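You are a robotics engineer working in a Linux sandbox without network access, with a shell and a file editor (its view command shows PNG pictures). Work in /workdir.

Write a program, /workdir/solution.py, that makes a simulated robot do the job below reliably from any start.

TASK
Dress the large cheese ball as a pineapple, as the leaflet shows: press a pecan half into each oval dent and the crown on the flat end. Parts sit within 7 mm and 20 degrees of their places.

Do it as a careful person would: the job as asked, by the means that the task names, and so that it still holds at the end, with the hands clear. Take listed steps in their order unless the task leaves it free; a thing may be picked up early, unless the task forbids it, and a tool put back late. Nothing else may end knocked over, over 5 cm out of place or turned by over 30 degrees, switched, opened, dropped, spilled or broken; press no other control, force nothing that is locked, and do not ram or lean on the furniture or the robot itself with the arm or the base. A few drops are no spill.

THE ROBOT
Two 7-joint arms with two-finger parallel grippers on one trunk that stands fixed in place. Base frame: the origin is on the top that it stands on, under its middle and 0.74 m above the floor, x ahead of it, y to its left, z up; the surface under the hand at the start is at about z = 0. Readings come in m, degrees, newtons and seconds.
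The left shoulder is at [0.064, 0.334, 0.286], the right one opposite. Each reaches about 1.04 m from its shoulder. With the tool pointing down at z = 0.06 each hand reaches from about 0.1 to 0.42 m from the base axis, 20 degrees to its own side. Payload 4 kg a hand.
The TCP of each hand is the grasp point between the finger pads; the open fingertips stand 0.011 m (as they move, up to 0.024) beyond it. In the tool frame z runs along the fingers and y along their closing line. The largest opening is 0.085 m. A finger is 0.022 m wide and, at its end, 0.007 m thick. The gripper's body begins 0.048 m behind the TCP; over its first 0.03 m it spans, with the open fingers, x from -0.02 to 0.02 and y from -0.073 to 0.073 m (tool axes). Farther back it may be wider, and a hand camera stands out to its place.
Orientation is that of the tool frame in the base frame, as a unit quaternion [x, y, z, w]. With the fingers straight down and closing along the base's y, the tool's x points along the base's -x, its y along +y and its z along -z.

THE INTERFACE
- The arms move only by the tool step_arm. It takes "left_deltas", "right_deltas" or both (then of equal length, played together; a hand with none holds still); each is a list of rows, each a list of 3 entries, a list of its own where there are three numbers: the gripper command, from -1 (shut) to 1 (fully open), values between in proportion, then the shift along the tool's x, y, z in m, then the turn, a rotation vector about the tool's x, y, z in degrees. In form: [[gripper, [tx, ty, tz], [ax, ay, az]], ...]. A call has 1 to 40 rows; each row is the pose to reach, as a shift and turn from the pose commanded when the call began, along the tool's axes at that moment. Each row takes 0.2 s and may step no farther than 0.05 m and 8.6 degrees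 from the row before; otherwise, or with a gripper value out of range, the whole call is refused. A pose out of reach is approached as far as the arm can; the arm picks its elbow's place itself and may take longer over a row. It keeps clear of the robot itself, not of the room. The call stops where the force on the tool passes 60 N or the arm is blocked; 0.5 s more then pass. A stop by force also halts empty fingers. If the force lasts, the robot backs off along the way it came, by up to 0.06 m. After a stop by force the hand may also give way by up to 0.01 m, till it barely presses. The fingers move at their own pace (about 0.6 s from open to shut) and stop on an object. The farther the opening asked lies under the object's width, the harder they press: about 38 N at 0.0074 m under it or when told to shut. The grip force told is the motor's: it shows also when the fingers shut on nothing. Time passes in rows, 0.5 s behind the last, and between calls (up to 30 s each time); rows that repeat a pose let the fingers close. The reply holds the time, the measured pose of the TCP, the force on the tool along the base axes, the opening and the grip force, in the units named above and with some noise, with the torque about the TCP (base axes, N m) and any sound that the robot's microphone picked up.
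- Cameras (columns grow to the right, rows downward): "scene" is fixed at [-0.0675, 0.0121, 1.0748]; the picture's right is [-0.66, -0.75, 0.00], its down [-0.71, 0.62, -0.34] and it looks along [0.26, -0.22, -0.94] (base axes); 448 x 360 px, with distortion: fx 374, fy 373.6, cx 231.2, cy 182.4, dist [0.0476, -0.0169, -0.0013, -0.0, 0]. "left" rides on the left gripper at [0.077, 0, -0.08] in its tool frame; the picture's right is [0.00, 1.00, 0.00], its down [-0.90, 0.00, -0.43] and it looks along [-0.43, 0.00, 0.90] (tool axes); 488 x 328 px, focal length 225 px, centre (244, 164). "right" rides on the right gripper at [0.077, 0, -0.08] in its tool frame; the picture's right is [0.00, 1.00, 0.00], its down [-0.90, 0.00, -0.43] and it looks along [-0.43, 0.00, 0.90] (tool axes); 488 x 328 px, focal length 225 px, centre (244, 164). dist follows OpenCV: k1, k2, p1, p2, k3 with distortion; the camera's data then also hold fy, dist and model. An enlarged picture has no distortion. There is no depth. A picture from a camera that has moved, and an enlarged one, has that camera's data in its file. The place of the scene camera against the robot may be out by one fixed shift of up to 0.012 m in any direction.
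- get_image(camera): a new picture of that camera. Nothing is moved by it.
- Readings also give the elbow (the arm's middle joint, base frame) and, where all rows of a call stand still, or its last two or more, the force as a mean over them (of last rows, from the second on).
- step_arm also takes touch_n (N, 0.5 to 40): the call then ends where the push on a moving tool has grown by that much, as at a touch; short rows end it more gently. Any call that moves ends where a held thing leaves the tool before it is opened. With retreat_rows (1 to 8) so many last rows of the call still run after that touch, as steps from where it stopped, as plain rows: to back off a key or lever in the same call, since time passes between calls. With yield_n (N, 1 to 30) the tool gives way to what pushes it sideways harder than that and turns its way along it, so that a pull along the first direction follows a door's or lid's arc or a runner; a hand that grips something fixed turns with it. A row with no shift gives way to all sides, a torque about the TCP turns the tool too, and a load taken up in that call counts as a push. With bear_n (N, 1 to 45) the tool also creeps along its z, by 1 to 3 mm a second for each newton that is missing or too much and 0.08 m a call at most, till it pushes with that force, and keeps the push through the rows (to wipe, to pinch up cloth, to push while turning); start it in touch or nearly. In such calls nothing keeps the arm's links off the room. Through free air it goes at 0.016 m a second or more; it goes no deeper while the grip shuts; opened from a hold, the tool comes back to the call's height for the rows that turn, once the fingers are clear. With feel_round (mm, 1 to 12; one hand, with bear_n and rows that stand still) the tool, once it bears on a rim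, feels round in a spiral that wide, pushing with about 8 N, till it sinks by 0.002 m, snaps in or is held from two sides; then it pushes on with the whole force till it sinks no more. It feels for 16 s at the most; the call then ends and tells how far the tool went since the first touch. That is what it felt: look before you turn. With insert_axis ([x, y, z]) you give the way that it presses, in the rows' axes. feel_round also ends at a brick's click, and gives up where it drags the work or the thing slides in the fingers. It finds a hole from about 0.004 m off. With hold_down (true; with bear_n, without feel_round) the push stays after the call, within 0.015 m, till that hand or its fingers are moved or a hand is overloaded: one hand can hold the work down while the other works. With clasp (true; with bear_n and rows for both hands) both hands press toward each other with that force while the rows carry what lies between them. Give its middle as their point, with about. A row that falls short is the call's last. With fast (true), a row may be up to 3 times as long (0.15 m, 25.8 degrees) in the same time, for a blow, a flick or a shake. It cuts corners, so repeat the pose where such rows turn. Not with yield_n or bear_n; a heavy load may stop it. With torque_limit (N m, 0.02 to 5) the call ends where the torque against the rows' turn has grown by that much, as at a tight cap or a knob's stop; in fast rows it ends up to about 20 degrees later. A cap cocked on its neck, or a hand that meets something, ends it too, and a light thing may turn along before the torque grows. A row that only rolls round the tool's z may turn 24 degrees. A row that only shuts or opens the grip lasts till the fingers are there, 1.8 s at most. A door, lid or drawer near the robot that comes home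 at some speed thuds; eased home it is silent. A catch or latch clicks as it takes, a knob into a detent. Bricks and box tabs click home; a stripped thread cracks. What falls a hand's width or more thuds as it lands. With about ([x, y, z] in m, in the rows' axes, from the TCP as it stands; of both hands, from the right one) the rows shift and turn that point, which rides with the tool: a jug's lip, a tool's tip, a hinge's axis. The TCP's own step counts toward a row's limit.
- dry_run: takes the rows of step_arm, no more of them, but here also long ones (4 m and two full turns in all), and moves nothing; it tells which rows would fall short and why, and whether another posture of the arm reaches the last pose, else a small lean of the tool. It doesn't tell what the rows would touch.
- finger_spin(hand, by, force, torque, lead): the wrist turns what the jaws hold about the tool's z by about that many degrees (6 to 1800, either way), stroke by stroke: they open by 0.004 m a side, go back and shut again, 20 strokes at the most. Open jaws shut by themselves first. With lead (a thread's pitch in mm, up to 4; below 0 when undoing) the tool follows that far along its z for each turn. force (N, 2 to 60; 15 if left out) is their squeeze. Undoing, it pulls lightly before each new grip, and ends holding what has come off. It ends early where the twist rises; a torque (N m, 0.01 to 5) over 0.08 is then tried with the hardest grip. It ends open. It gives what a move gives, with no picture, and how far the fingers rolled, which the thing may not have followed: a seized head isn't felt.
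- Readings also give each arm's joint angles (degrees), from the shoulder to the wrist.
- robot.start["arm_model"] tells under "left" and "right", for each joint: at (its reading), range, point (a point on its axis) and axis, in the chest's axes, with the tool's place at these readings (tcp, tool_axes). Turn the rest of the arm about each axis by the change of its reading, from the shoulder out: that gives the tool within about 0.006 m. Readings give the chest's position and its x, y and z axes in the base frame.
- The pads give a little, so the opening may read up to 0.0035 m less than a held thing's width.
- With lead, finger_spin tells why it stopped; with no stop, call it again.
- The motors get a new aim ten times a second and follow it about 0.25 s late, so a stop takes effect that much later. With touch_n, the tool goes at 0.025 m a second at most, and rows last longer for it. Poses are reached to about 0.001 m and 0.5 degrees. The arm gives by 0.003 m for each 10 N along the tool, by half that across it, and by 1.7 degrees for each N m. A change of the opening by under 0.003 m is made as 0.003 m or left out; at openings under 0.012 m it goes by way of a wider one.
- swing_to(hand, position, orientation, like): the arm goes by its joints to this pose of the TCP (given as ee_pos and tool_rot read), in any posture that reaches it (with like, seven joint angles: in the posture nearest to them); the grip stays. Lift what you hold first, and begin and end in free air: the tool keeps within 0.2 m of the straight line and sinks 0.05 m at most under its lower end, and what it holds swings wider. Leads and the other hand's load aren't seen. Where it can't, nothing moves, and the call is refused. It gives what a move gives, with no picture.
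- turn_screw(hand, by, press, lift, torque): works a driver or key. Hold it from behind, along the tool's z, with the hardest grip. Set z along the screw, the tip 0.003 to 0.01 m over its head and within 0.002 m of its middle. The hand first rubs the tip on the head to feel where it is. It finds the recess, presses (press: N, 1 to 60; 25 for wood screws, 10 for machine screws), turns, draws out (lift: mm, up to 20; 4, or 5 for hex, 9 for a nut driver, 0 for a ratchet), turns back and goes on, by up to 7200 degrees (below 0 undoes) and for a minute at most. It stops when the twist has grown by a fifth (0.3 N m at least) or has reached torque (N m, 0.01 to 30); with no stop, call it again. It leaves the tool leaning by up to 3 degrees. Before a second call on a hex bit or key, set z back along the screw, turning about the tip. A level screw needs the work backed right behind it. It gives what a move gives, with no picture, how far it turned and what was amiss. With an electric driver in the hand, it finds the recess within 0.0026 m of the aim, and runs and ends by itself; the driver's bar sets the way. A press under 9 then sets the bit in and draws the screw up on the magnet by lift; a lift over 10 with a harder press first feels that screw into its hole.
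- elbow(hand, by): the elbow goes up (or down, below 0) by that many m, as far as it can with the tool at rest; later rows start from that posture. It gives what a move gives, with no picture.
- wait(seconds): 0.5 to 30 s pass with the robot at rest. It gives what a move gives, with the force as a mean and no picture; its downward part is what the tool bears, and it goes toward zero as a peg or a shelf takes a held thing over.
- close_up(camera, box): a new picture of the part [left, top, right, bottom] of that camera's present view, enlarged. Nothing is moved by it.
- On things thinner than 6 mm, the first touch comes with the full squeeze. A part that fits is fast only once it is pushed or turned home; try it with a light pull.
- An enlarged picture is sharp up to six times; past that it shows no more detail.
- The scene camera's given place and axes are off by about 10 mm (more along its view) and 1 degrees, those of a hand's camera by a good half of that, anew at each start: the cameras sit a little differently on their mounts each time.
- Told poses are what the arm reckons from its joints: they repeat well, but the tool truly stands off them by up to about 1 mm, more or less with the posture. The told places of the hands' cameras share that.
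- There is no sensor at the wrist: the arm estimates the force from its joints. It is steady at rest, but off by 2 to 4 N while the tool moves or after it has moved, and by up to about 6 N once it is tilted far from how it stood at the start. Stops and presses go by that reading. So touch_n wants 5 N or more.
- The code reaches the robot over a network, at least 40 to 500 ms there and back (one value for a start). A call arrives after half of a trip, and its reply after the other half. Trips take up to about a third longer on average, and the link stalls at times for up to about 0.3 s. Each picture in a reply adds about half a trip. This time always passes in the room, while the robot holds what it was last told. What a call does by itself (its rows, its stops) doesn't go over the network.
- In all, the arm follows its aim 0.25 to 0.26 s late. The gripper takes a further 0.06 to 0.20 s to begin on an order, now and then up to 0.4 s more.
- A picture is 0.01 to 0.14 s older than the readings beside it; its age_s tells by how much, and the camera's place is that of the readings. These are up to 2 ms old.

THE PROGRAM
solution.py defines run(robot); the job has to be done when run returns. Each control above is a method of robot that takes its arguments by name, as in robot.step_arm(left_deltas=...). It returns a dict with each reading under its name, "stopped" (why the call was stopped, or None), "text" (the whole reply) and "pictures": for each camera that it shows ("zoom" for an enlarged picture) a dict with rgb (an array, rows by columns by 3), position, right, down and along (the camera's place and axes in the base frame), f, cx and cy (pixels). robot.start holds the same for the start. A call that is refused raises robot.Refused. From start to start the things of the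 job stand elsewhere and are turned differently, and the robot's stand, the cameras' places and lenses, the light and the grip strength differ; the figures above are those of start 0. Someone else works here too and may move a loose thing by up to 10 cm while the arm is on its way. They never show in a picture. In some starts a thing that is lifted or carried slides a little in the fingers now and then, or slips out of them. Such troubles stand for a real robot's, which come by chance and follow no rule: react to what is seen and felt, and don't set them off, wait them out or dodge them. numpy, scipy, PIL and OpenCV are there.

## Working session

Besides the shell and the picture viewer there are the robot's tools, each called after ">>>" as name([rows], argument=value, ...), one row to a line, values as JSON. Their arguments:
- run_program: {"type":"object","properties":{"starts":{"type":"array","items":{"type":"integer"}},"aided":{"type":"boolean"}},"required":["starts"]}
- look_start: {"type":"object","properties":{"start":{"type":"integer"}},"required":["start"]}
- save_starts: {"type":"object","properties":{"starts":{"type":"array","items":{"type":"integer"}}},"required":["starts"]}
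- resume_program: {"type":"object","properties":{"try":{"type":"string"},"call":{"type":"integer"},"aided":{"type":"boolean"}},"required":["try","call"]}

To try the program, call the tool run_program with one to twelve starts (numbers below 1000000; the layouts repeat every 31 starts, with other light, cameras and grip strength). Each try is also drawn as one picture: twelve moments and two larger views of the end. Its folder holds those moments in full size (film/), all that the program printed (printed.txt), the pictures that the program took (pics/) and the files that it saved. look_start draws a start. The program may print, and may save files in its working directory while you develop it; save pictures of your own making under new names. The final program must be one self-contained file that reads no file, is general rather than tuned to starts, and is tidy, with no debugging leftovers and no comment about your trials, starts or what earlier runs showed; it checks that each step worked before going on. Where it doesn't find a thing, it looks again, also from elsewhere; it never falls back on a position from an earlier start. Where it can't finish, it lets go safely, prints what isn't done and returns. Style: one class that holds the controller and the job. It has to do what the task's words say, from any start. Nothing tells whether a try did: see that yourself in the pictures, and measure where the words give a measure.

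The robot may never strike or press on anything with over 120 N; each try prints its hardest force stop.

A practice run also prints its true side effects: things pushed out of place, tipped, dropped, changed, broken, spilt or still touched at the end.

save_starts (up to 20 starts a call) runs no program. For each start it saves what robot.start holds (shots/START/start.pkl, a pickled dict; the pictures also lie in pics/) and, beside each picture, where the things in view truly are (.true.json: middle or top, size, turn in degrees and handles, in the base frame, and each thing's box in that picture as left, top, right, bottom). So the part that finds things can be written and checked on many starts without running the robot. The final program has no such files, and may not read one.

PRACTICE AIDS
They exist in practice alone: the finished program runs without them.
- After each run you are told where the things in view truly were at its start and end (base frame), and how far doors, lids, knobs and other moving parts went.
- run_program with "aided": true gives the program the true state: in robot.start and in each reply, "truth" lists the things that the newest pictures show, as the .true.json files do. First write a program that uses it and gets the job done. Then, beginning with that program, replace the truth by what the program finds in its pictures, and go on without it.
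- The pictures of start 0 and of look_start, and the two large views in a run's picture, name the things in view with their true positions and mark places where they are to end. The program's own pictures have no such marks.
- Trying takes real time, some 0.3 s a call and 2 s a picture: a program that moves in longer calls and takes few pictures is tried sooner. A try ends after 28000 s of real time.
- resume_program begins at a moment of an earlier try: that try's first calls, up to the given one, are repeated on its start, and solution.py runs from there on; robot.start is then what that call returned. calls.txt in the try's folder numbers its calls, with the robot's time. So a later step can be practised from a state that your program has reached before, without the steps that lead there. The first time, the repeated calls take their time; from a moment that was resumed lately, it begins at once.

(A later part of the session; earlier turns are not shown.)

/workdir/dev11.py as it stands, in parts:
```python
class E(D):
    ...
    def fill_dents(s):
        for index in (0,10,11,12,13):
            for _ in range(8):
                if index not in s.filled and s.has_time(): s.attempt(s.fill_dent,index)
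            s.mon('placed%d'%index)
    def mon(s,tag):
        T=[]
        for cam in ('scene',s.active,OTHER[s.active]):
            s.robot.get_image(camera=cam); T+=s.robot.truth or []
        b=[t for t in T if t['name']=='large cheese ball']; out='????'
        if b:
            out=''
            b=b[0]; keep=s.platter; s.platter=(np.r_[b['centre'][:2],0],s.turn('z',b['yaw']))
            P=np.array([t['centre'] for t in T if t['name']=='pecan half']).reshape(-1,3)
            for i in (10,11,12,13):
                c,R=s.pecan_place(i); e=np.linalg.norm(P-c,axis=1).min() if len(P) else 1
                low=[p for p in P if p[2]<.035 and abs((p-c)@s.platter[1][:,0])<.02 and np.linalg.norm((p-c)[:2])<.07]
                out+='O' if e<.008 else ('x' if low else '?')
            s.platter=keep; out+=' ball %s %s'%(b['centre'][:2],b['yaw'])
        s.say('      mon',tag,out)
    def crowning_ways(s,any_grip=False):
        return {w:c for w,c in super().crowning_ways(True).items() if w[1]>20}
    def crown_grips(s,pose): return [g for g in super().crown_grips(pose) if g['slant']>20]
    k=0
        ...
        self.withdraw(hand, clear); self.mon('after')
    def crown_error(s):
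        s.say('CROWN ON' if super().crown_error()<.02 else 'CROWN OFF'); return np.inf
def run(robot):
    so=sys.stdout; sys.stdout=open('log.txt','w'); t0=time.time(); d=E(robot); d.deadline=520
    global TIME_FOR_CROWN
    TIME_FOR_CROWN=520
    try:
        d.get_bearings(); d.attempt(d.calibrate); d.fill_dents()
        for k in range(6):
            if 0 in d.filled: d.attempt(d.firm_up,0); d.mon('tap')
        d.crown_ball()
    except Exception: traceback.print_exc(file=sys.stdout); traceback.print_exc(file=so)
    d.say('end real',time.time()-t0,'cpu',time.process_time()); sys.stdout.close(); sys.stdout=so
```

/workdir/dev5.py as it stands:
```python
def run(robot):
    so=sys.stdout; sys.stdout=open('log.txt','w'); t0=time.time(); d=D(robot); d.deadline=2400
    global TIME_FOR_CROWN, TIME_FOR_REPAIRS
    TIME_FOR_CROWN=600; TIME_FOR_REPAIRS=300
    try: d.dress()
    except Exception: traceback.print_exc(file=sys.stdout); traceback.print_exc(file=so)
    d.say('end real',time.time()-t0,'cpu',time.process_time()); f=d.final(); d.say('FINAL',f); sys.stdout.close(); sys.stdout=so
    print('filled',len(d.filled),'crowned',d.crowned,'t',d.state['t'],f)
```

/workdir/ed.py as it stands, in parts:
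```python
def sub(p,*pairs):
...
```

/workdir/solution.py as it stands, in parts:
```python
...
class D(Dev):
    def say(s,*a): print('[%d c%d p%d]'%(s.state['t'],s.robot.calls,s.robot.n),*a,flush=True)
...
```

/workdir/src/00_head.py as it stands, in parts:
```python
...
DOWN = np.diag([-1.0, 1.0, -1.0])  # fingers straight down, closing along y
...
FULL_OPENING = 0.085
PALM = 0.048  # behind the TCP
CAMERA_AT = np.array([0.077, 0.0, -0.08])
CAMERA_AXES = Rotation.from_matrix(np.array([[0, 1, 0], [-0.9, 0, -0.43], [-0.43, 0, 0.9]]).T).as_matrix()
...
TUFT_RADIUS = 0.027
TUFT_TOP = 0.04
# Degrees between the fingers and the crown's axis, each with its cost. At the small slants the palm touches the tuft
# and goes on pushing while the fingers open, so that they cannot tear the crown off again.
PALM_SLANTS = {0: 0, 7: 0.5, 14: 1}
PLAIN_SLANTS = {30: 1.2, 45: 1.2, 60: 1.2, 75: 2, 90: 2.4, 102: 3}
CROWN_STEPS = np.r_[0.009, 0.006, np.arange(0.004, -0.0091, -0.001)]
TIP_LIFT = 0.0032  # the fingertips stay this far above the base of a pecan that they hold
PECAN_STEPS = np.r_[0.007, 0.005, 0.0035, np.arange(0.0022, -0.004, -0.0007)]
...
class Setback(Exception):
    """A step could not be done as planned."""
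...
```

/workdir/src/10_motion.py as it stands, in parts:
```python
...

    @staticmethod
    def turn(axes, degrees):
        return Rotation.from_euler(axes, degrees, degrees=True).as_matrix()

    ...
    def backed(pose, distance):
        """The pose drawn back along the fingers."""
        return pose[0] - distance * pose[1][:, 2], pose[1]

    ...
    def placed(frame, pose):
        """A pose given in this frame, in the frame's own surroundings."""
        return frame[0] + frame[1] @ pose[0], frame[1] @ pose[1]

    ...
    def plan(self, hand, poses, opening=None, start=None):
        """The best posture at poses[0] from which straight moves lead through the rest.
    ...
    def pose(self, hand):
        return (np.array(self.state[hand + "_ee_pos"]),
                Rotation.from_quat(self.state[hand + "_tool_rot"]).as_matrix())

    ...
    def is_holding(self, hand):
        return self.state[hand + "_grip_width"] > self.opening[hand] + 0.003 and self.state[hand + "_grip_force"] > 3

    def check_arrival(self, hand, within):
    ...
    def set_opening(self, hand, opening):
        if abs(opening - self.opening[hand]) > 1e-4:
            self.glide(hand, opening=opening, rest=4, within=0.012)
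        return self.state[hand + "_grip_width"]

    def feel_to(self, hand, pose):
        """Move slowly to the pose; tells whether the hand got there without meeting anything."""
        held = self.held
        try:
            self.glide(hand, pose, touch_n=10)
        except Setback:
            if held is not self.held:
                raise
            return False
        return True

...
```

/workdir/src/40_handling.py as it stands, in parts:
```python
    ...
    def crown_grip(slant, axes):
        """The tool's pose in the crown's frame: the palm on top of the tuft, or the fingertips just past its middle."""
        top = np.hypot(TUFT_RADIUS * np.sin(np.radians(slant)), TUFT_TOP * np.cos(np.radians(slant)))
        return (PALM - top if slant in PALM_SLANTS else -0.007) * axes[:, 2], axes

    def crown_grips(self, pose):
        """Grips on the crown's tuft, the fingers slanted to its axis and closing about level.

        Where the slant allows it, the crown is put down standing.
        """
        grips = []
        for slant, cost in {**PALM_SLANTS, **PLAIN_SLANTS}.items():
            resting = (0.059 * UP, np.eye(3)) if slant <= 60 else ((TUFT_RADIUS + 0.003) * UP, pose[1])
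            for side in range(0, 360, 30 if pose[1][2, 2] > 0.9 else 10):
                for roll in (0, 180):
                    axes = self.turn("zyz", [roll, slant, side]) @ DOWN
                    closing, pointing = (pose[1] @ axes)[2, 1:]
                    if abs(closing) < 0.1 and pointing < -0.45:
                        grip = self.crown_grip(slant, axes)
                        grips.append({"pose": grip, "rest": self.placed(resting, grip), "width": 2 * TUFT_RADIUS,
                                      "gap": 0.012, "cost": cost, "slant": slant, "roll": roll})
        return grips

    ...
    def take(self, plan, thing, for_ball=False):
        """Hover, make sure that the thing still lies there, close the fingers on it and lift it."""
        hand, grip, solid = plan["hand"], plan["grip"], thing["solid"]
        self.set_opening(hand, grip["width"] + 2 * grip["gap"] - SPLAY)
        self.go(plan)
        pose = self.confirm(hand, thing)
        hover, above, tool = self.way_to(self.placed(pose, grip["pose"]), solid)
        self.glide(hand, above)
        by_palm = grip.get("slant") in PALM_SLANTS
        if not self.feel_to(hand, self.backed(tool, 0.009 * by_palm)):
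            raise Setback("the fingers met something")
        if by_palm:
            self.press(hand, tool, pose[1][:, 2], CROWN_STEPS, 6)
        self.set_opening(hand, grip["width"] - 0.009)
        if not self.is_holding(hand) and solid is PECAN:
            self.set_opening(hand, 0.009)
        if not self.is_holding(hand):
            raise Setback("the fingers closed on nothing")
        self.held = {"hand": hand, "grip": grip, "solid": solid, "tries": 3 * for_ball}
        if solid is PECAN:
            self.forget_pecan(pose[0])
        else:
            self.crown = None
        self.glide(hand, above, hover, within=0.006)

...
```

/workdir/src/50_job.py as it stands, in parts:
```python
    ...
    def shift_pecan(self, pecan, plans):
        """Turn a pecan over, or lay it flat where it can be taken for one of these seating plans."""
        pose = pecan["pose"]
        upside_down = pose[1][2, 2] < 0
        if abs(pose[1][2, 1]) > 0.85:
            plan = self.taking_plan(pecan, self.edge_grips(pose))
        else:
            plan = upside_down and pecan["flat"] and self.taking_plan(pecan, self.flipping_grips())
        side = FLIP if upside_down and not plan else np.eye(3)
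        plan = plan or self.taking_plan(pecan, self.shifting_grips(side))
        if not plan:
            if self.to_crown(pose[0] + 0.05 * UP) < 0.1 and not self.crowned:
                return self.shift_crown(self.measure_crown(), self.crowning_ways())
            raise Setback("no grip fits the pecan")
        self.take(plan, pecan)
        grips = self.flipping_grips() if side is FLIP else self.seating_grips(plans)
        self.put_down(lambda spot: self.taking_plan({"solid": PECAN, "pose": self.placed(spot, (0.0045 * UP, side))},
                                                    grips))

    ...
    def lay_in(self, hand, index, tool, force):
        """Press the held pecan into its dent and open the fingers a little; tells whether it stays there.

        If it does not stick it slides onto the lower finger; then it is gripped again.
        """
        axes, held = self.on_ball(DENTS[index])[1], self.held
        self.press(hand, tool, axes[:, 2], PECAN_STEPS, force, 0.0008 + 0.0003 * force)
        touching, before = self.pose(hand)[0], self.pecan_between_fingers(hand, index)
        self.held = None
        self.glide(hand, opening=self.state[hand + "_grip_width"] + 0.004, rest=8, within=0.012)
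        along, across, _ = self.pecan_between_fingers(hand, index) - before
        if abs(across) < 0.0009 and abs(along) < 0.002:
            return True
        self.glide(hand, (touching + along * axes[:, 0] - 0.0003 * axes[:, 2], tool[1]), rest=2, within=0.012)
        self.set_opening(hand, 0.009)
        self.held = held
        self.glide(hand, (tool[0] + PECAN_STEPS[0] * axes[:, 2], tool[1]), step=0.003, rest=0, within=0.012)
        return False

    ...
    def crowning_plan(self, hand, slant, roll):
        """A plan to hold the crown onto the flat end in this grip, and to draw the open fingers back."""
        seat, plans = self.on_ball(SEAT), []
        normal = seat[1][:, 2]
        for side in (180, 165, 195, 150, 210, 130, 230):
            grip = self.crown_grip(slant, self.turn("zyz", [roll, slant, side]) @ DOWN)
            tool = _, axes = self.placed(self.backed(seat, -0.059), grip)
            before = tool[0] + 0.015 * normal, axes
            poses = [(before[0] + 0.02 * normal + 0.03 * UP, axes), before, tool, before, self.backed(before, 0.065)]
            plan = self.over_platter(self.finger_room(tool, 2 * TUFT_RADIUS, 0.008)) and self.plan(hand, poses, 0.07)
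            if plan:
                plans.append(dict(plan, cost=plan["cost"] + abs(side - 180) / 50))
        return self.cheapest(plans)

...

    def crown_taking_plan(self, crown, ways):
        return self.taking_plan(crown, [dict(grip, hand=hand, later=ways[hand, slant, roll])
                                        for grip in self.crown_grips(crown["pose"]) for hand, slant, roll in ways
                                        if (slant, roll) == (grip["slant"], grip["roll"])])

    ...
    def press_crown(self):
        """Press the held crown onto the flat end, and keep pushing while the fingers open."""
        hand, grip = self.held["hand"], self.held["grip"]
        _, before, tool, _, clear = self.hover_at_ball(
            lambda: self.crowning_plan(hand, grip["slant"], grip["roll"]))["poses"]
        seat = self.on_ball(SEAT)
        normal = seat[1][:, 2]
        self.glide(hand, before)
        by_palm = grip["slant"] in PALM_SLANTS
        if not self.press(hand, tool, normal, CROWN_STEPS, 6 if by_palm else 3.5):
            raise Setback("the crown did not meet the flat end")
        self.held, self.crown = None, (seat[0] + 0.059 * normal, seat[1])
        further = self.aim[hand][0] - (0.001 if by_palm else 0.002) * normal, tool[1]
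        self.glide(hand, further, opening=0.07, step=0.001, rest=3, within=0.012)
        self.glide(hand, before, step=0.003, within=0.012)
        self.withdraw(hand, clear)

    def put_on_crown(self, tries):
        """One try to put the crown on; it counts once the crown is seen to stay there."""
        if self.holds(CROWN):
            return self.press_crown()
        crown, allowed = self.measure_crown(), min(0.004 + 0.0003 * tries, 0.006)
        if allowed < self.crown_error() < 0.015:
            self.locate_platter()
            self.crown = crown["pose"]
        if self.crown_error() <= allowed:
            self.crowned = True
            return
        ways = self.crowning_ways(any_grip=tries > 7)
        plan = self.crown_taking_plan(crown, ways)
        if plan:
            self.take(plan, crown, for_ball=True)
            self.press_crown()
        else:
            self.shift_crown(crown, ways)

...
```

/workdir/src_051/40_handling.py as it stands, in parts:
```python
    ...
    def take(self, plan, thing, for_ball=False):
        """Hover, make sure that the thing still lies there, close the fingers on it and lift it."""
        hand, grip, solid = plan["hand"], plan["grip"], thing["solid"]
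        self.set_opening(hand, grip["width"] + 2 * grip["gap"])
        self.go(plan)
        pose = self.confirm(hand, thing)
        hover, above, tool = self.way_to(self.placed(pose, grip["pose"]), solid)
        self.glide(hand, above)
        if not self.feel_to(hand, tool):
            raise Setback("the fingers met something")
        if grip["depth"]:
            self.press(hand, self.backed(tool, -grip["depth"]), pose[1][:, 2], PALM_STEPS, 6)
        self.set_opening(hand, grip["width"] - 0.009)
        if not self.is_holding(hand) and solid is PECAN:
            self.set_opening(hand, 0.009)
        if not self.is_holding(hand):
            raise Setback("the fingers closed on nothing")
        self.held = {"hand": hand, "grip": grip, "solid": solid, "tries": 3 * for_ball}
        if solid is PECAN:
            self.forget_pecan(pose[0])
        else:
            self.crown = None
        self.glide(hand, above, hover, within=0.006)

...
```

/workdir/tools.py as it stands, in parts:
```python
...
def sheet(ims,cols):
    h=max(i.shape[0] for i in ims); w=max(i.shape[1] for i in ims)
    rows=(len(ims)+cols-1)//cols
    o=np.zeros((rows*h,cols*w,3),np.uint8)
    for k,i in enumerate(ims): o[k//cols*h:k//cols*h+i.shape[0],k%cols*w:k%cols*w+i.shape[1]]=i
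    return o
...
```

View /workdir/v/a.png

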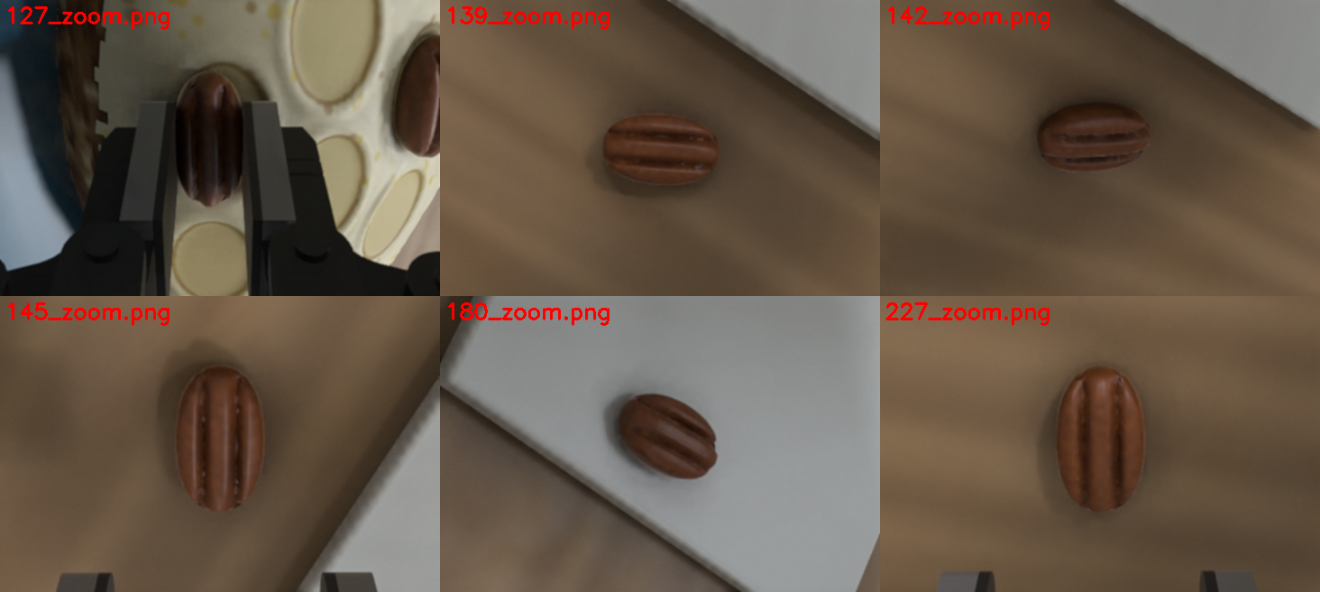

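```bash
cd /workdir && python3 - <<'E'
from tools import *
import glob
fs=sorted(glob.glob('/workdir/runs/055_start8/pics/*zoom.png'))
print([f.split('/')[-1][:3] for f in fs][8:40])
ims=[]
for f in [f for f in fs if 160<int(f.split('/')[-1][:3])<176]+[f for f in fs if 258<int(f.split('/')[-1][:3])<275][-3:]:
    im=cv2.imread(f); cv2.putText(im,f.split('/')[-1],(5,25),0,.8,(0,0,255),2); ims.append(cv2.resize(im,(440,296)))
cv2.imwrite('v/a.png',sheet(ims[:6],3))
E
```

```text
['041', '045', '047', '051', '074', '076', '080', '095', '101', '103', '107', '127', '129', '132', '139', '142', '145', '166', '168', '171', '178', '180', '184', '204', '206', '209', '212', '215', '219', '222', '224', '227']
```

View /workdir/v/a.png

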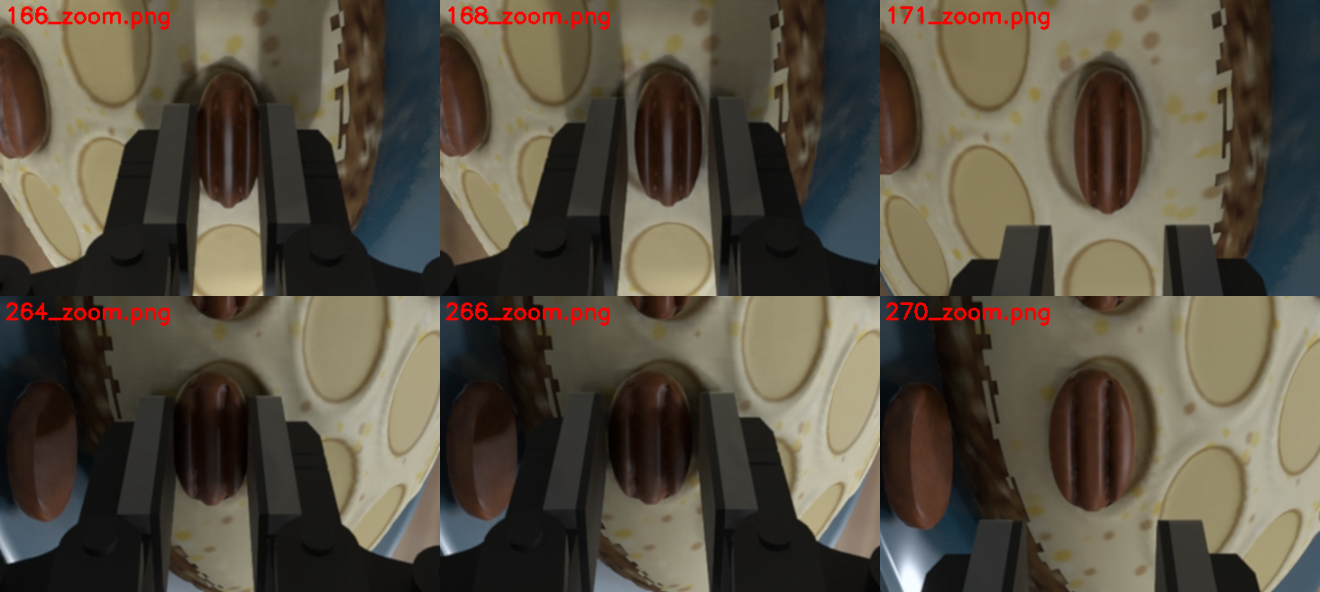

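```bash
cd /workdir
cp -r src src_055 && python3 - <<'E'
from ed import sub
sub('src/00_head.py',("PALM = 0.048  # behind the TCP\n",""),
(("TUFT_TOP = 0.04\n","TIP_LIFT"),'''SLANTS = {0: 0, 15: 0.3, 30: 0.6, 45: 1, 60: 1.2, 75: 2, 90: 2.4, 102: 3}  # of the fingers to its axis, with their cost
CROWN_STEPS = np.r_[0.009, 0.006, 0.004, 0.003, np.arange(0.0024, -0.009, -0.0006)]
'''))
sub('src/10_motion.py',('''        return self.state[hand + "_grip_width"] > self.opening[hand] + 0.003 and self.state[hand + "_grip_force"] > 3
''','''        return self.state[hand + "_grip_width"] > self.opening[hand] + 0.0009
'''),
('''    def feel_to(self''','''    def grasp(self, hand, width):
        """Close the fingers on a thing of about this width, no harder than needed: a hard grip squashes a pecan."""
        for opening in width - np.array([0.0046, 0.0059, 0.0072, 0.0085]):
            if self.opening[hand] < opening + 0.0035:
                self.set_opening(hand, opening + 0.0055)
            if self.set_opening(hand, opening) > opening + 0.0017:
                return
        raise Setback("the fingers closed on nothing")

    def feel_to(self'''))
sub('src/40_handling.py',(("    @staticmethod\n    def crown_grip(","    def crown_grips("),'''    def crown_grip(self, roll, slant, side):
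        """The tool's pose in the crown's frame, with the fingertips just past the middle of the tuft."""
        return self.backed((np.zeros(3), self.turn("zyz", [roll, slant, side]) @ DOWN), 0.007)

'''),
("{**PALM_SLANTS, **PLAIN_SLANTS}","SLANTS"),
('''                    axes = self.turn("zyz", [roll, slant, side]) @ DOWN
                    closing, pointing = (pose[1] @ axes)[2, 1:]
                    if abs(closing) < 0.1 and pointing < -0.45:
                        grip = self.crown_grip(slant, axes)
''','''                    grip = self.crown_grip(roll, slant, side)
                    closing, pointing = (pose[1] @ grip[1])[2, 1:]
                    if abs(closing) < 0.1 and pointing < -0.45:
'''),
(('''        by_palm = grip.get("slant")''','''        self.held = {"hand"'''),'''        if not self.feel_to(hand, tool):
            raise Setback("the fingers met something")
        self.grasp(hand, grip["width"])
'''))
sub('src/50_job.py',("        self.set_opening(hand, 0.009)\n        self.held = held\n",'        self.grasp(hand, held["grip"]["width"])\n        self.held = held\n'),
('''            grip = self.crown_grip(slant, self.turn("zyz", [roll, slant, side]) @ DOWN)
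            tool = _, axes = self.placed(self.backed(seat, -0.059), grip)
''','''            tool = _, axes = self.placed(self.backed(seat, -0.059), self.crown_grip(roll, slant, side))
'''),
(("    def crowning_ways(","    def crown_taking_plan("),'''    def crowning_ways(self):
        """What crowning costs for each hand, slant and roll in which it can be done."""
        plans = {way: self.crowning_plan(*way) for way in product(self.hands, SLANTS, (0, 180))}
        return {way: 0.5 * plan["cost"] for way, plan in plans.items() if plan}

'''),
('''        by_palm = grip["slant"] in PALM_SLANTS
''',''),("CROWN_STEPS, 6 if by_palm else 3.5)","CROWN_STEPS, 3)"),("(0.001 if by_palm else 0.002) * normal","0.001 * normal"),
("self.crowning_ways(any_grip=tries > 7)","self.crowning_ways()"))
s=open('dev11.py').read()
i=s.index("    def crowning_ways"); j=s.index("    def crown_error")
s=s[:i]+'''    k=0; v=0
    def grasp(s,hand,width):
        if width>.04:
            s.k+=1; s.v=(s.k+int(s.robot.start['left_ee_pos'][0]*1e4))%2; width+=[0,.0018][s.v]
        super().grasp(hand,width); s.say('   grasp %.1f asked %.1f'%(width*1e3,s.opening[hand]*1e3),s.state[hand+'_grip_width'],s.state[hand+'_grip_force'])
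    def press_crown(s):
        s.mon('before'); s.say('PRESS_CROWN variant',s.v,'slant',s.held['grip']['slant']); super().press_crown(); s.mon('after')
'''+s[j:]
s=s.replace("(0,10,11,12,13)","(10,11,12,13)").replace("range(6)","range(0)").replace("d.deadline=520","d.deadline=450").replace("TIME_FOR_CROWN=520","TIME_FOR_CROWN=600")
open('dev12.py','w').write(s)
E
./mk.sh dev12.py; grep -n "PALM\|PLAIN_SL" solution.py
```

```text
(no output)
```

>>> run_program(starts=[0,3,6,7,8,9,11,13,14,26], aided=true)

```text
start 0: the program ran to its end; ended at 952 s after 656 calls; force stops 0; side effects: none; picture: runs/056_start0/film.png
truly, at the start (base frame, m): large cheese ball middle [0.361, -0.223, 0.029], turned -92.0 degrees; pecan half middle [0.399, -0.002, 0.005], turned -148.0 degrees; pecan half middle [0.337, -0.458, 0.013], turned 23.0 degrees; pecan half middle [0.371, 0.065, 0.009], turned -85.0 degrees; pecan half middle [0.166, -0.213, 0.005], turned -157.0 degrees; pecan half middle [0.448, 0.013, 0.005], turned 107.0 degrees; pecan half middle [0.503, -0.594, 0.005], turned -155.0 degrees; pecan half middle [0.415, 0.065, 0.005], turned 32.0 degrees; pecan half middle [0.504, -0.276, 0.005], turned -28.0 degrees; pecan half middle [0.359, 0.248, 0.005], turned 56.0 degrees; pecan half middle [0.5, -0.023, 0.005], turned 40.0 degrees; pecan half middle [0.188, -0.01, 0.005], turned 31.0 degrees; pecan half middle [0.37, -0.524, 0.013], turned -26.0 degrees; pineapple crown middle [0.498, -0.497, 0.05], turned 180.0 degrees; pecan board middle [0.344, -0.548, 0.004], turned -99.0 degrees; leaflet middle [0.636, -0.21, 0.133], turned -90.0 degrees
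truly, at the end (base frame, m): large cheese ball middle [0.361, -0.223, 0.029], turned -92.0 degrees; pecan half middle [0.399, -0.002, 0.005], turned -148.0 degrees; pecan half middle [0.337, -0.458, 0.013], turned 23.0 degrees; pecan half middle [0.371, 0.065, 0.009], turned -85.0 degrees; pecan half middle [0.166, -0.213, 0.005], turned -157.0 degrees; pecan half middle [0.448, 0.013, 0.005], turned 107.0 degrees; pecan half middle [0.414, -0.198, 0.046], turned -93.0 degrees; pecan half middle [0.312, -0.152, 0.042], turned -98.0 degrees; pecan half middle [0.504, -0.276, 0.005], turned -28.0 degrees; pecan half middle [0.31, -0.195, 0.045], turned -91.0 degrees; pecan half middle [0.5, -0.023, 0.005], turned 40.0 degrees; pecan half middle [0.188, -0.536, 0.005], turned -35.0 degrees; pecan half middle [0.188, -0.01, 0.005], turned 31.0 degrees; pecan half middle [0.416, -0.155, 0.042], turned 94.0 degrees; pineapple crown middle [0.357, -0.342, 0.035], turned 178.0 degrees; pecan board middle [0.344, -0.548, 0.004], turned -99.0 degrees

start 3: the program ran to its end; ended at 1134 s after 601 calls; force stops 0; side effects: none; picture: runs/056_start3/film.png
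truly, at the start (base frame, m): large cheese ball middle [0.275, -0.21, 0.029], turned -90.0 degrees; pecan half middle [0.127, -0.085, 0.005], turned -48.0 degrees; pecan half middle [0.297, -0.562, 0.013], turned 124.0 degrees; pecan half middle [0.144, 0.249, 0.009], turned 103.0 degrees; pecan half middle [0.227, -0.501, 0.013], turned 154.0 degrees; pecan half middle [-0.001, -0.396, 0.005], turned -12.0 degrees; pecan half middle [0.419, 0.07, 0.005], turned -153.0 degrees; pecan half middle [0.119, -0.27, 0.005], turned -87.0 degrees; pecan half middle [0.161, 0.043, 0.009], turned 0.0 degrees; pecan half middle [0.315, 0.008, 0.005], turned -7.0 degrees; pecan half middle [0.405, -0.422, 0.005], turned 156.0 degrees; pecan half middle [0.47, 0.063, 0.005], turned 96.0 degrees; pecan half middle [0.41, -0.233, 0.005], turned 31.0 degrees; pineapple crown middle [0.498, -0.555, 0.05], turned -20.0 degrees; leaflet middle [0.544, -0.21, 0.133], turned -91.0 degrees; pecan board middle [0.222, -0.542, 0.004], turned -93.0 degrees
truly, at the end (base frame, m): large cheese ball middle [0.276, -0.21, 0.029], turned -90.0 degrees; pecan half middle [0.127, -0.085, 0.005], turned -48.0 degrees; pecan half middle [0.297, -0.562, 0.013], turned 124.0 degrees; pecan half middle [0.223, -0.141, 0.042], turned -96.0 degrees; pecan half middle [0.227, -0.501, 0.013], turned 154.0 degrees; pecan half middle [0.187, 0.232, 0.013], turned -48.0 degrees; pecan half middle [-0.001, -0.396, 0.005], turned -12.0 degrees; pecan half middle [0.328, -0.14, 0.042], turned -84.0 degrees; pecan half middle [0.119, -0.27, 0.005], turned -87.0 degrees; pecan half middle [0.161, 0.043, 0.009], turned 0.0 degrees; pecan half middle [0.328, -0.184, 0.045], turned 89.0 degrees; pecan half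 middle [0.315, 0.008, 0.005], turned -7.0 degrees; pecan half middle [0.405, -0.422, 0.005], turned 156.0 degrees; pecan half middle [0.223, -0.185, 0.045], turned 92.0 degrees; pecan half middle [0.41, -0.233, 0.005], turned 31.0 degrees; pineapple crown middle [0.275, -0.311, 0.052], turned -174.0 degrees

start 6: the program ran to its end; ended at 884 s after 635 calls; force stops 0; side effects: none; picture: runs/056_start6/film.png
truly, at the start (base frame, m): large cheese ball middle [0.364, -0.215, 0.029], turned -92.0 degrees; pecan half middle [0.311, 0.234, 0.005], turned 55.0 degrees; pecan half middle [0.123, -0.387, 0.005], turned 3.0 degrees; pecan half middle [0.433, 0.017, 0.005], turned -12.0 degrees; pecan half middle [0.466, -0.586, 0.005], turned 122.0 degrees; pecan half middle [0.508, 0.219, 0.005], turned -83.0 degrees; pecan half middle [0.487, -0.446, 0.005], turned -56.0 degrees; pecan half middle [0.209, 0.034, 0.013], turned -145.0 degrees; pecan half middle [0.497, -0.159, 0.005], turned -86.0 degrees; pecan half middle [0.3, 0.147, 0.013], turned -38.0 degrees; pecan half middle [0.441, -0.436, 0.005], turned 79.0 degrees; pecan half middle [0.502, 0.025, 0.005], turned -146.0 degrees; pecan half middle [0.344, -0.566, 0.013], turned -131.0 degrees; pecan half middle [0.485, 0.111, 0.005], turned 85.0 degrees; pecan half middle [0.182, -0.33, 0.005], turned -179.0 degrees; pineapple crown middle [0.567, -0.478, 0.05], turned 58.0 degrees
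truly, at the end (base frame, m): large cheese ball middle [0.363, -0.215, 0.029], turned -93.0 degrees; pecan half middle [0.311, 0.234, 0.005], turned 55.0 degrees; pecan half middle [0.123, -0.387, 0.005], turned 3.0 degrees; pecan half middle [0.416, -0.191, 0.045], turned 86.0 degrees; pecan half middle [0.312, -0.185, 0.045], turned 88.0 degrees; pecan half middle [0.497, -0.159, 0.005], turned -86.0 degrees; pecan half middle [0.441, -0.436, 0.005], turned 79.0 degrees; pecan half middle [0.502, 0.025, 0.005], turned -146.0 degrees; pecan half middle [0.344, -0.566, 0.013], turned -131.0 degrees; pecan half middle [0.485, 0.111, 0.005], turned 85.0 degrees; pecan half middle [0.182, -0.33, 0.005], turned -179.0 degrees; pineapple crown middle [0.359, -0.316, 0.052], turned -18.0 degrees; pecan board middle [0.34, -0.53, 0.004], turned -90.0 degrees; leaflet middle [0.646, -0.191, 0.133], turned -91.0 degrees

start 7: the program ran to its end; ended at 1090 s after 707 calls; force stops 0; side effects: none; picture: runs/056_start7/film.png
truly, at the start (base frame, m): large cheese ball middle [0.349, -0.163, 0.029], turned -92.0 degrees; pecan half middle [0.276, 0.054, 0.005], turned -166.0 degrees; pecan half middle [0.305, -0.439, 0.013], turned 132.0 degrees; pecan half middle [0.216, 0.265, 0.011], turned 68.0 degrees; pecan half middle [0.115, -0.519, 0.005], turned 35.0 degrees; pecan half middle [0.375, 0.169, 0.005], turned -169.0 degrees; pecan half middle [0.202, -0.298, 0.005], turned -137.0 degrees; pecan half middle [0.122, -0.088, 0.005], turned 76.0 degrees; pecan half middle [0.224, -0.565, 0.013], turned -7.0 degrees; pecan half middle [0.436, 0.052, 0.005], turned 96.0 degrees; pecan half middle [0.342, -0.532, 0.013], turned -66.0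 degrees; pecan half middle [0.229, 0.18, 0.013], turned 70.0 degrees; pecan half middle [0.243, -0.638, 0.005], turned 17.0 degrees; pecan half middle [0.271, 0.253, 0.013], turned 171.0 degrees; pecan half middle [0.426, -0.458, 0.005], turned 149.0 degrees; pineapple crown middle [0.446, -0.564, 0.05], turned -98.0 degrees
truly, at the end (base frame, m): large cheese ball middle [0.348, -0.162, 0.029], turned -93.0 degrees; pecan half middle [0.276, 0.054, 0.005], turned -166.0 degrees; pecan half middle [0.305, -0.439, 0.013], turned 132.0 degrees; pecan half middle [0.298, -0.091, 0.042], turned 81.0 degrees; pecan half middle [0.115, -0.519, 0.005], turned 35.0 degrees; pecan half middle [0.455, -0.082, 0.005], turned -64.0 degrees; pecan half middle [0.202, -0.298, 0.005], turned -137.0 degrees; pecan half middle [0.122, 0.011, 0.005], turned 74.0 degrees; pecan half middle [0.224, -0.565, 0.013], turned -7.0 degrees; pecan half middle [0.296, -0.133, 0.045], turned -91.0 degrees; pecan half middle [0.401, -0.139, 0.045], turned -94.0 degrees; pecan half middle [0.229, 0.18, 0.013], turned 70.0 degrees; pecan half middle [0.243, -0.638, 0.005], turned 17.0 degrees; pecan half middle [0.271, 0.252, 0.013], turned 171.0 degrees; pecan half middle [0.426, -0.458, 0.005], turned 149.0 degrees; pineapple crown middle [0.341, -0.283, 0.035], turned 1.0 degrees

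start 8: the program ran to its end; ended at 1016 s after 724 calls; force stops 0; side effects: none; picture: runs/056_start8/film.png
truly, at the start (base frame, m): large cheese ball middle [0.342, -0.159, 0.029], turned -80.0 degrees; pecan half middle [0.297, 0.227, 0.013], turned 7.0 degrees; pecan half middle [0.456, -0.453, 0.005], turned 12.0 degrees; pecan half middle [0.484, 0.12, 0.005], turned -171.0 degrees; pecan half middle [0.384, 0.179, 0.005], turned -64.0 degrees; pecan half middle [0.272, -0.404, 0.013], turned 164.0 degrees; pecan half middle [0.364, 0.335, 0.005], turned -164.0 degrees; pecan half middle [0.236, -0.667, 0.005], turned -172.0 degrees; pecan half middle [0.527, 0.226, 0.005], turned -5.0 degrees; pecan half middle [0.446, -0.4, 0.005], turned 71.0 degrees; pecan half middle [0.149, -0.216, 0.005], turned -153.0 degrees; pecan half middle [0.281, -0.593, 0.009], turned 2.0 degrees; pecan half middle [0.183, -0.103, 0.005], turned 71.0 degrees; pineapple crown middle [0.383, -0.475, 0.05], turned -56.0 degrees; pecan board middle [0.271, 0.153, 0.004], turned -92.0 degrees; leaflet middle [0.598, -0.176, 0.133], turned -90.0 degrees
truly, at the end (base frame, m): large cheese ball middle [0.343, -0.161, 0.029], turned -79.0 degrees; pecan half middle [0.456, -0.453, 0.005], turned 12.0 degrees; pecan half middle [0.484, 0.12, 0.005], turned -171.0 degrees; pecan half middle [0.278, -0.102, 0.042], turned 95.0 degrees; pecan half middle [0.272, -0.404, 0.013], turned 164.0 degrees; pecan half middle [0.39, -0.125, 0.045], turned -80.0 degrees; pecan half middle [0.287, -0.144, 0.046], turned -78.0 degrees; pecan half middle [0.446, -0.4, 0.005], turned 71.0 degrees; pecan half middle [0.149, -0.216, 0.005], turned -153.0 degrees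; pecan half middle [0.281, -0.593, 0.009], turned 2.0 degrees; pecan half middle [0.183, -0.103, 0.005], turned 71.0 degrees; pecan half middle [0.2, -0.553, 0.013], turned -136.0 degrees; pineapple crown middle [0.36, -0.262, 0.049], turned -11.0 degrees; pecan board middle [0.235, -0.493, 0.004], turned -90.0 degrees; leaflet middle [0.598, -0.176, 0.133], turned -90.0 degrees

start 9: the program ran to its end; ended at 940 s after 651 calls; force stops 0; side effects: dress crown is still touched; picture: runs/056_start9/film.png
truly, at the start (base frame, m): large cheese ball middle [0.275, -0.21, 0.029], turned -90.0 degrees; pecan half middle [0.113, -0.148, 0.005], turned 123.0 degrees; pecan half middle [0.058, -0.533, 0.005], turned -80.0 degrees; pecan half middle [0.119, -0.202, 0.005], turned 125.0 degrees; pecan half middle [0.258, -0.618, 0.011], turned -137.0 degrees; pecan half middle [0.344, 0.048, 0.005], turned 76.0 degrees; pecan half middle [0.132, -0.577, 0.005], turned 143.0 degrees; pecan half middle [0.079, 0.191, 0.005], turned -92.0 degrees; pecan half middle [-0.02, -0.307, 0.005], turned -64.0 degrees; pecan half middle [0.051, -0.152, 0.005], turned 89.0 degrees; pecan half middle [0.289, -0.681, 0.005], turned 25.0 degrees; pecan half middle [0.249, 0.06, 0.013], turned -146.0 degrees; pecan half middle [0.047, -0.205, 0.005], turned 161.0 degrees; pecan half middle [0.462, 0.037, 0.005], turned 8.0 degrees; pecan half middle [0.184, -0.452, 0.013], turned 79.0 degrees; pineapple crown middle [0.391, -0.575, 0.05], turned 20.0 degrees
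truly, at the end (base frame, m): large cheese ball middle [0.276, -0.21, 0.029], turned -90.0 degrees; pecan half middle [0.113, -0.148, 0.005], turned 123.0 degrees; pecan half middle [0.058, -0.533, 0.005], turned -80.0 degrees; pecan half middle [0.119, -0.202, 0.005], turned 125.0 degrees; pecan half middle [0.263, -0.622, 0.009], turned 178.0 degrees; pecan half middle [0.344, 0.048, 0.005], turned 76.0 degrees; pecan half middle [0.328, -0.141, 0.042], turned 96.0 degrees; pecan half middle [0.079, 0.191, 0.005], turned -92.0 degrees; pecan half middle [-0.02, -0.307, 0.005], turned -64.0 degrees; pecan half middle [0.051, -0.152, 0.005], turned 89.0 degrees; pecan half middle [0.328, -0.184, 0.045], turned 88.0 degrees; pecan half middle [0.2, -0.14, 0.013], turned 78.0 degrees; pecan half middle [0.047, -0.205, 0.005], turned 161.0 degrees; pecan half middle [0.223, -0.183, 0.045], turned 91.0 degrees; pecan half middle [0.184, -0.454, 0.013], turned 79.0 degrees; pineapple crown middle [0.275, -0.341, 0.099], turned -75.0 degrees

start 11: the program ran to its end; ended at 1071 s after 624 calls; force stops 0; side effects: none; picture: runs/056_start11/film.png
truly, at the start (base frame, m): large cheese ball middle [0.383, -0.127, 0.029], turned -90.0 degrees; pecan half middle [0.218, -0.129, 0.005], turned -164.0 degrees; pecan half middle [0.208, -0.21, 0.005], turned 5.0 degrees; pecan half middle [0.196, 0.012, 0.005], turned 155.0 degrees; pecan half middle [0.279, -0.506, 0.009], turned 179.0 degrees; pecan half middle [0.33, 0.183, 0.013], turned 165.0 degrees; pecan half middle [0.508, -0.397, 0.005], turned 84.0 degrees; pecan half middle [0.355, 0.388, 0.005], turned -66.0 degrees; pecan half middle [0.253, -0.562, 0.005], turned 102.0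 degrees; pecan half middle [0.142, -0.028, 0.005], turned -149.0 degrees; pecan half middle [0.173, -0.457, 0.005], turned -59.0 degrees; pecan half middle [0.342, 0.231, 0.013], turned -134.0 degrees; pecan half middle [0.512, -0.34, 0.005], turned -101.0 degrees; pecan half middle [0.482, 0.172, 0.005], turned -146.0 degrees; pecan half middle [0.337, -0.463, 0.013], turned 4.0 degrees; pineapple crown middle [0.591, -0.397, 0.05], turned 101.0 degrees
truly, at the end (base frame, m): large cheese ball middle [0.382, -0.126, 0.029], turned -90.0 degrees; pecan half middle [0.218, -0.129, 0.005], turned -164.0 degrees; pecan half middle [0.208, -0.21, 0.005], turned 5.0 degrees; pecan half middle [0.436, -0.058, 0.041], turned -85.0 degrees; pecan half middle [0.279, -0.506, 0.009], turned 179.0 degrees; pecan half middle [0.33, 0.183, 0.013], turned 165.0 degrees; pecan half middle [0.508, -0.397, 0.005], turned 84.0 degrees; pecan half middle [0.459, -0.059, 0.013], turned 101.0 degrees; pecan half middle [0.434, -0.1, 0.046], turned -91.0 degrees; pecan half middle [0.142, -0.028, 0.005], turned -149.0 degrees; pecan half middle [0.173, -0.457, 0.005], turned -59.0 degrees; pecan half middle [0.254, 0.034, 0.005], turned 136.0 degrees; pecan half middle [0.512, -0.34, 0.005], turned -101.0 degrees; pecan half middle [0.33, -0.099, 0.045], turned 91.0 degrees; pecan half middle [0.337, -0.463, 0.013], turned 4.0 degrees; pineapple crown middle [0.383, -0.228, 0.052], turned 7.0 degrees

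start 13: the program ran to its end; ended at 933 s after 616 calls; force stops 0; side effects: none; picture: runs/056_start13/film.png
truly, at the start (base frame, m): large cheese ball middle [0.326, -0.184, 0.029], turned -145.0 degrees; pecan half middle [0.224, 0.013, 0.005], turned -96.0 degrees; pecan half middle [0.684, -0.318, 0.005], turned 87.0 degrees; pecan half middle [0.304, 0.079, 0.005], turned -12.0 degrees; pecan half middle [0.522, -0.351, 0.013], turned -60.0 degrees; pecan half middle [0.175, -0.012, 0.005], turned 11.0 degrees; pecan half middle [0.365, -0.397, 0.005], turned -118.0 degrees; pecan half middle [-0.098, 0.107, 0.005], turned 176.0 degrees; pecan half middle [0.415, -0.556, 0.005], turned 123.0 degrees; pecan half middle [0.269, 0.184, 0.005], turned -174.0 degrees; pecan half middle [0.336, -0.439, 0.005], turned -154.0 degrees; pecan half middle [0.055, -0.122, 0.005], turned -126.0 degrees; pecan half middle [0.453, -0.513, 0.005], turned -152.0 degrees; pecan half middle [0.042, 0.167, 0.013], turned -176.0 degrees; pecan half middle [0.597, -0.228, 0.005], turned -11.0 degrees; pineapple crown middle [0.679, -0.164, 0.05], turned 127.0 degrees
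truly, at the end (base frame, m): large cheese ball middle [0.327, -0.182, 0.029], turned -145.0 degrees; pecan half middle [0.224, 0.013, 0.005], turned -96.0 degrees; pecan half middle [0.38, -0.209, 0.045], turned 34.0 degrees; pecan half middle [0.304, 0.079, 0.005], turned -12.0 degrees; pecan half middle [0.522, -0.351, 0.013], turned -60.0 degrees; pecan half middle [0.175, -0.012, 0.005], turned 11.0 degrees; pecan half middle [0.365, -0.397, 0.005], turned -118.0 degrees; pecan half middle [-0.098, 0.107, 0.005], turned 176.0 degrees; pecan half middle [0.397, -0.286, 0.005], turned 150.0 degrees; pecan half middle [0.32, -0.123, 0.045], turned -144.0 degrees; pecan half middle [0.336, -0.439, 0.005], turned -154.0 degrees; pecan half middle [0.055, -0.122, 0.005], turned -126.0 degrees; pecan half middle [0.414, -0.185, 0.042], turned -140.0 degrees; pecan half middle [0.042, 0.167, 0.013], turned -176.0 degrees; pecan half middle [0.343, -0.074, 0.015], turned 27.0 degrees; pineapple crown middle [0.243, -0.241, 0.05], turned -17.0 degrees

start 14: the program ran to its end; ended at 972 s after 696 calls; force stops 0; side effects: none; picture: runs/056_start14/film.png
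truly, at the start (base frame, m): large cheese ball middle [0.401, -0.231, 0.029], turned -89.0 degrees; pecan half middle [0.193, -0.153, 0.005], turned -12.0 degrees; pecan half middle [0.247, -0.282, 0.005], turned -18.0 degrees; pecan half middle [0.257, -0.097, 0.005], turned -130.0 degrees; pecan half middle [0.471, -0.455, 0.005], turned 40.0 degrees; pecan half middle [0.48, 0.021, 0.005], turned -71.0 degrees; pecan half middle [0.337, -0.491, 0.013], turned 165.0 degrees; pecan half middle [0.34, 0.181, 0.01], turned 52.0 degrees; pecan half middle [0.615, -0.51, 0.005], turned -28.0 degrees; pecan half middle [0.22, 0.03, 0.013], turned 30.0 degrees; pecan half middle [0.34, 0.272, 0.005], turned -150.0 degrees; pecan half middle [0.311, 0.118, 0.013], turned -131.0 degrees; pecan half middle [0.399, -0.621, 0.013], turned -178.0 degrees; pineapple crown middle [0.551, -0.449, 0.05], turned -80.0 degrees; leaflet middle [0.632, -0.175, 0.133], turned -95.0 degrees; pecan board middle [0.345, -0.542, 0.004], turned -89.0 degrees
truly, at the end (base frame, m): large cheese ball middle [0.401, -0.229, 0.029], turned -89.0 degrees; pecan half middle [0.193, -0.153, 0.005], turned -12.0 degrees; pecan half middle [0.247, -0.282, 0.005], turned -18.0 degrees; pecan half middle [0.257, -0.097, 0.005], turned -130.0 degrees; pecan half middle [0.471, -0.455, 0.005], turned 40.0 degrees; pecan half middle [0.48, 0.021, 0.005], turned -71.0 degrees; pecan half middle [0.321, -0.161, 0.014], turned -97.0 degrees; pecan half middle [0.22, 0.03, 0.013], turned 30.0 degrees; pecan half middle [0.314, -0.207, 0.015], turned 85.0 degrees; pecan half middle [0.452, -0.159, 0.042], turned -84.0 degrees; pecan half middle [0.311, 0.118, 0.013], turned -131.0 degrees; pecan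 half middle [0.488, -0.198, 0.015], turned -78.0 degrees; pineapple crown middle [0.404, -0.349, 0.035], turned -175.0 degrees; pecan board middle [0.345, -0.542, 0.004], turned -89.0 degrees; leaflet middle [0.632, -0.175, 0.133], turned -95.0 degrees

start 26: the program ran to its end; ended at 905 s after 633 calls; force stops 0; side effects: none; picture: runs/056_start26/film.png
truly, at the start (base frame, m): large cheese ball middle [0.272, -0.049, 0.029], turned 15.0 degrees; pecan half middle [0.429, 0.201, 0.005], turned -79.0 degrees; pecan half middle [0.319, -0.409, 0.013], turned 9.0 degrees; pecan half middle [0.491, 0.134, 0.005], turned -170.0 degrees; pecan half middle [0.417, -0.319, 0.005], turned -128.0 degrees; pecan half middle [0.272, 0.152, 0.013], turned 162.0 degrees; pecan half middle [0.36, -0.453, 0.013], turned -143.0 degrees; pecan half middle [0.384, 0.209, 0.013], turned 77.0 degrees; pecan half middle [0.551, -0.328, 0.005], turned -126.0 degrees; pecan half middle [0.179, 0.318, 0.005], turned -51.0 degrees; pecan half middle [0.47, -0.373, 0.005], turned -158.0 degrees; pecan half middle [0.512, -0.131, 0.005], turned 149.0 degrees; pecan half middle [0.391, -0.233, 0.005], turned 161.0 degrees; pecan half middle [0.345, 0.251, 0.013], turned -126.0 degrees; pecan half middle [0.47, -0.48, 0.005], turned 70.0 degrees; pineapple crown middle [0.615, -0.425, 0.05], turned -8.0 degrees
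truly, at the end (base frame, m): large cheese ball middle [0.272, -0.049, 0.029], turned 15.0 degrees; pecan half middle [0.218, -0.118, 0.041], turned -171.0 degrees; pecan half middle [0.319, -0.409, 0.013], turned 9.0 degrees; pecan half middle [0.491, 0.134, 0.005], turned -170.0 degrees; pecan half middle [0.417, -0.319, 0.005], turned -128.0 degrees; pecan half middle [0.272, 0.152, 0.013], turned 162.0 degrees; pecan half middle [0.26, -0.107, 0.045], turned -163.0 degrees; pecan half middle [0.384, 0.209, 0.013], turned 77.0 degrees; pecan half middle [0.174, 0.008, 0.015], turned -154.0 degrees; pecan half middle [0.179, 0.318, 0.005], turned -51.0 degrees; pecan half middle [0.47, -0.373, 0.005], turned -158.0 degrees; pecan half middle [0.512, -0.131, 0.005], turned 149.0 degrees; pecan half middle [0.391, -0.233, 0.005], turned 161.0 degrees; pecan half middle [0.345, 0.251, 0.013], turned -126.0 degrees; pecan half middle [0.231, -0.006, 0.046], turned -166.0 degrees; pineapple crown middle [0.369, -0.022, 0.053], turned 90.0 degrees
```

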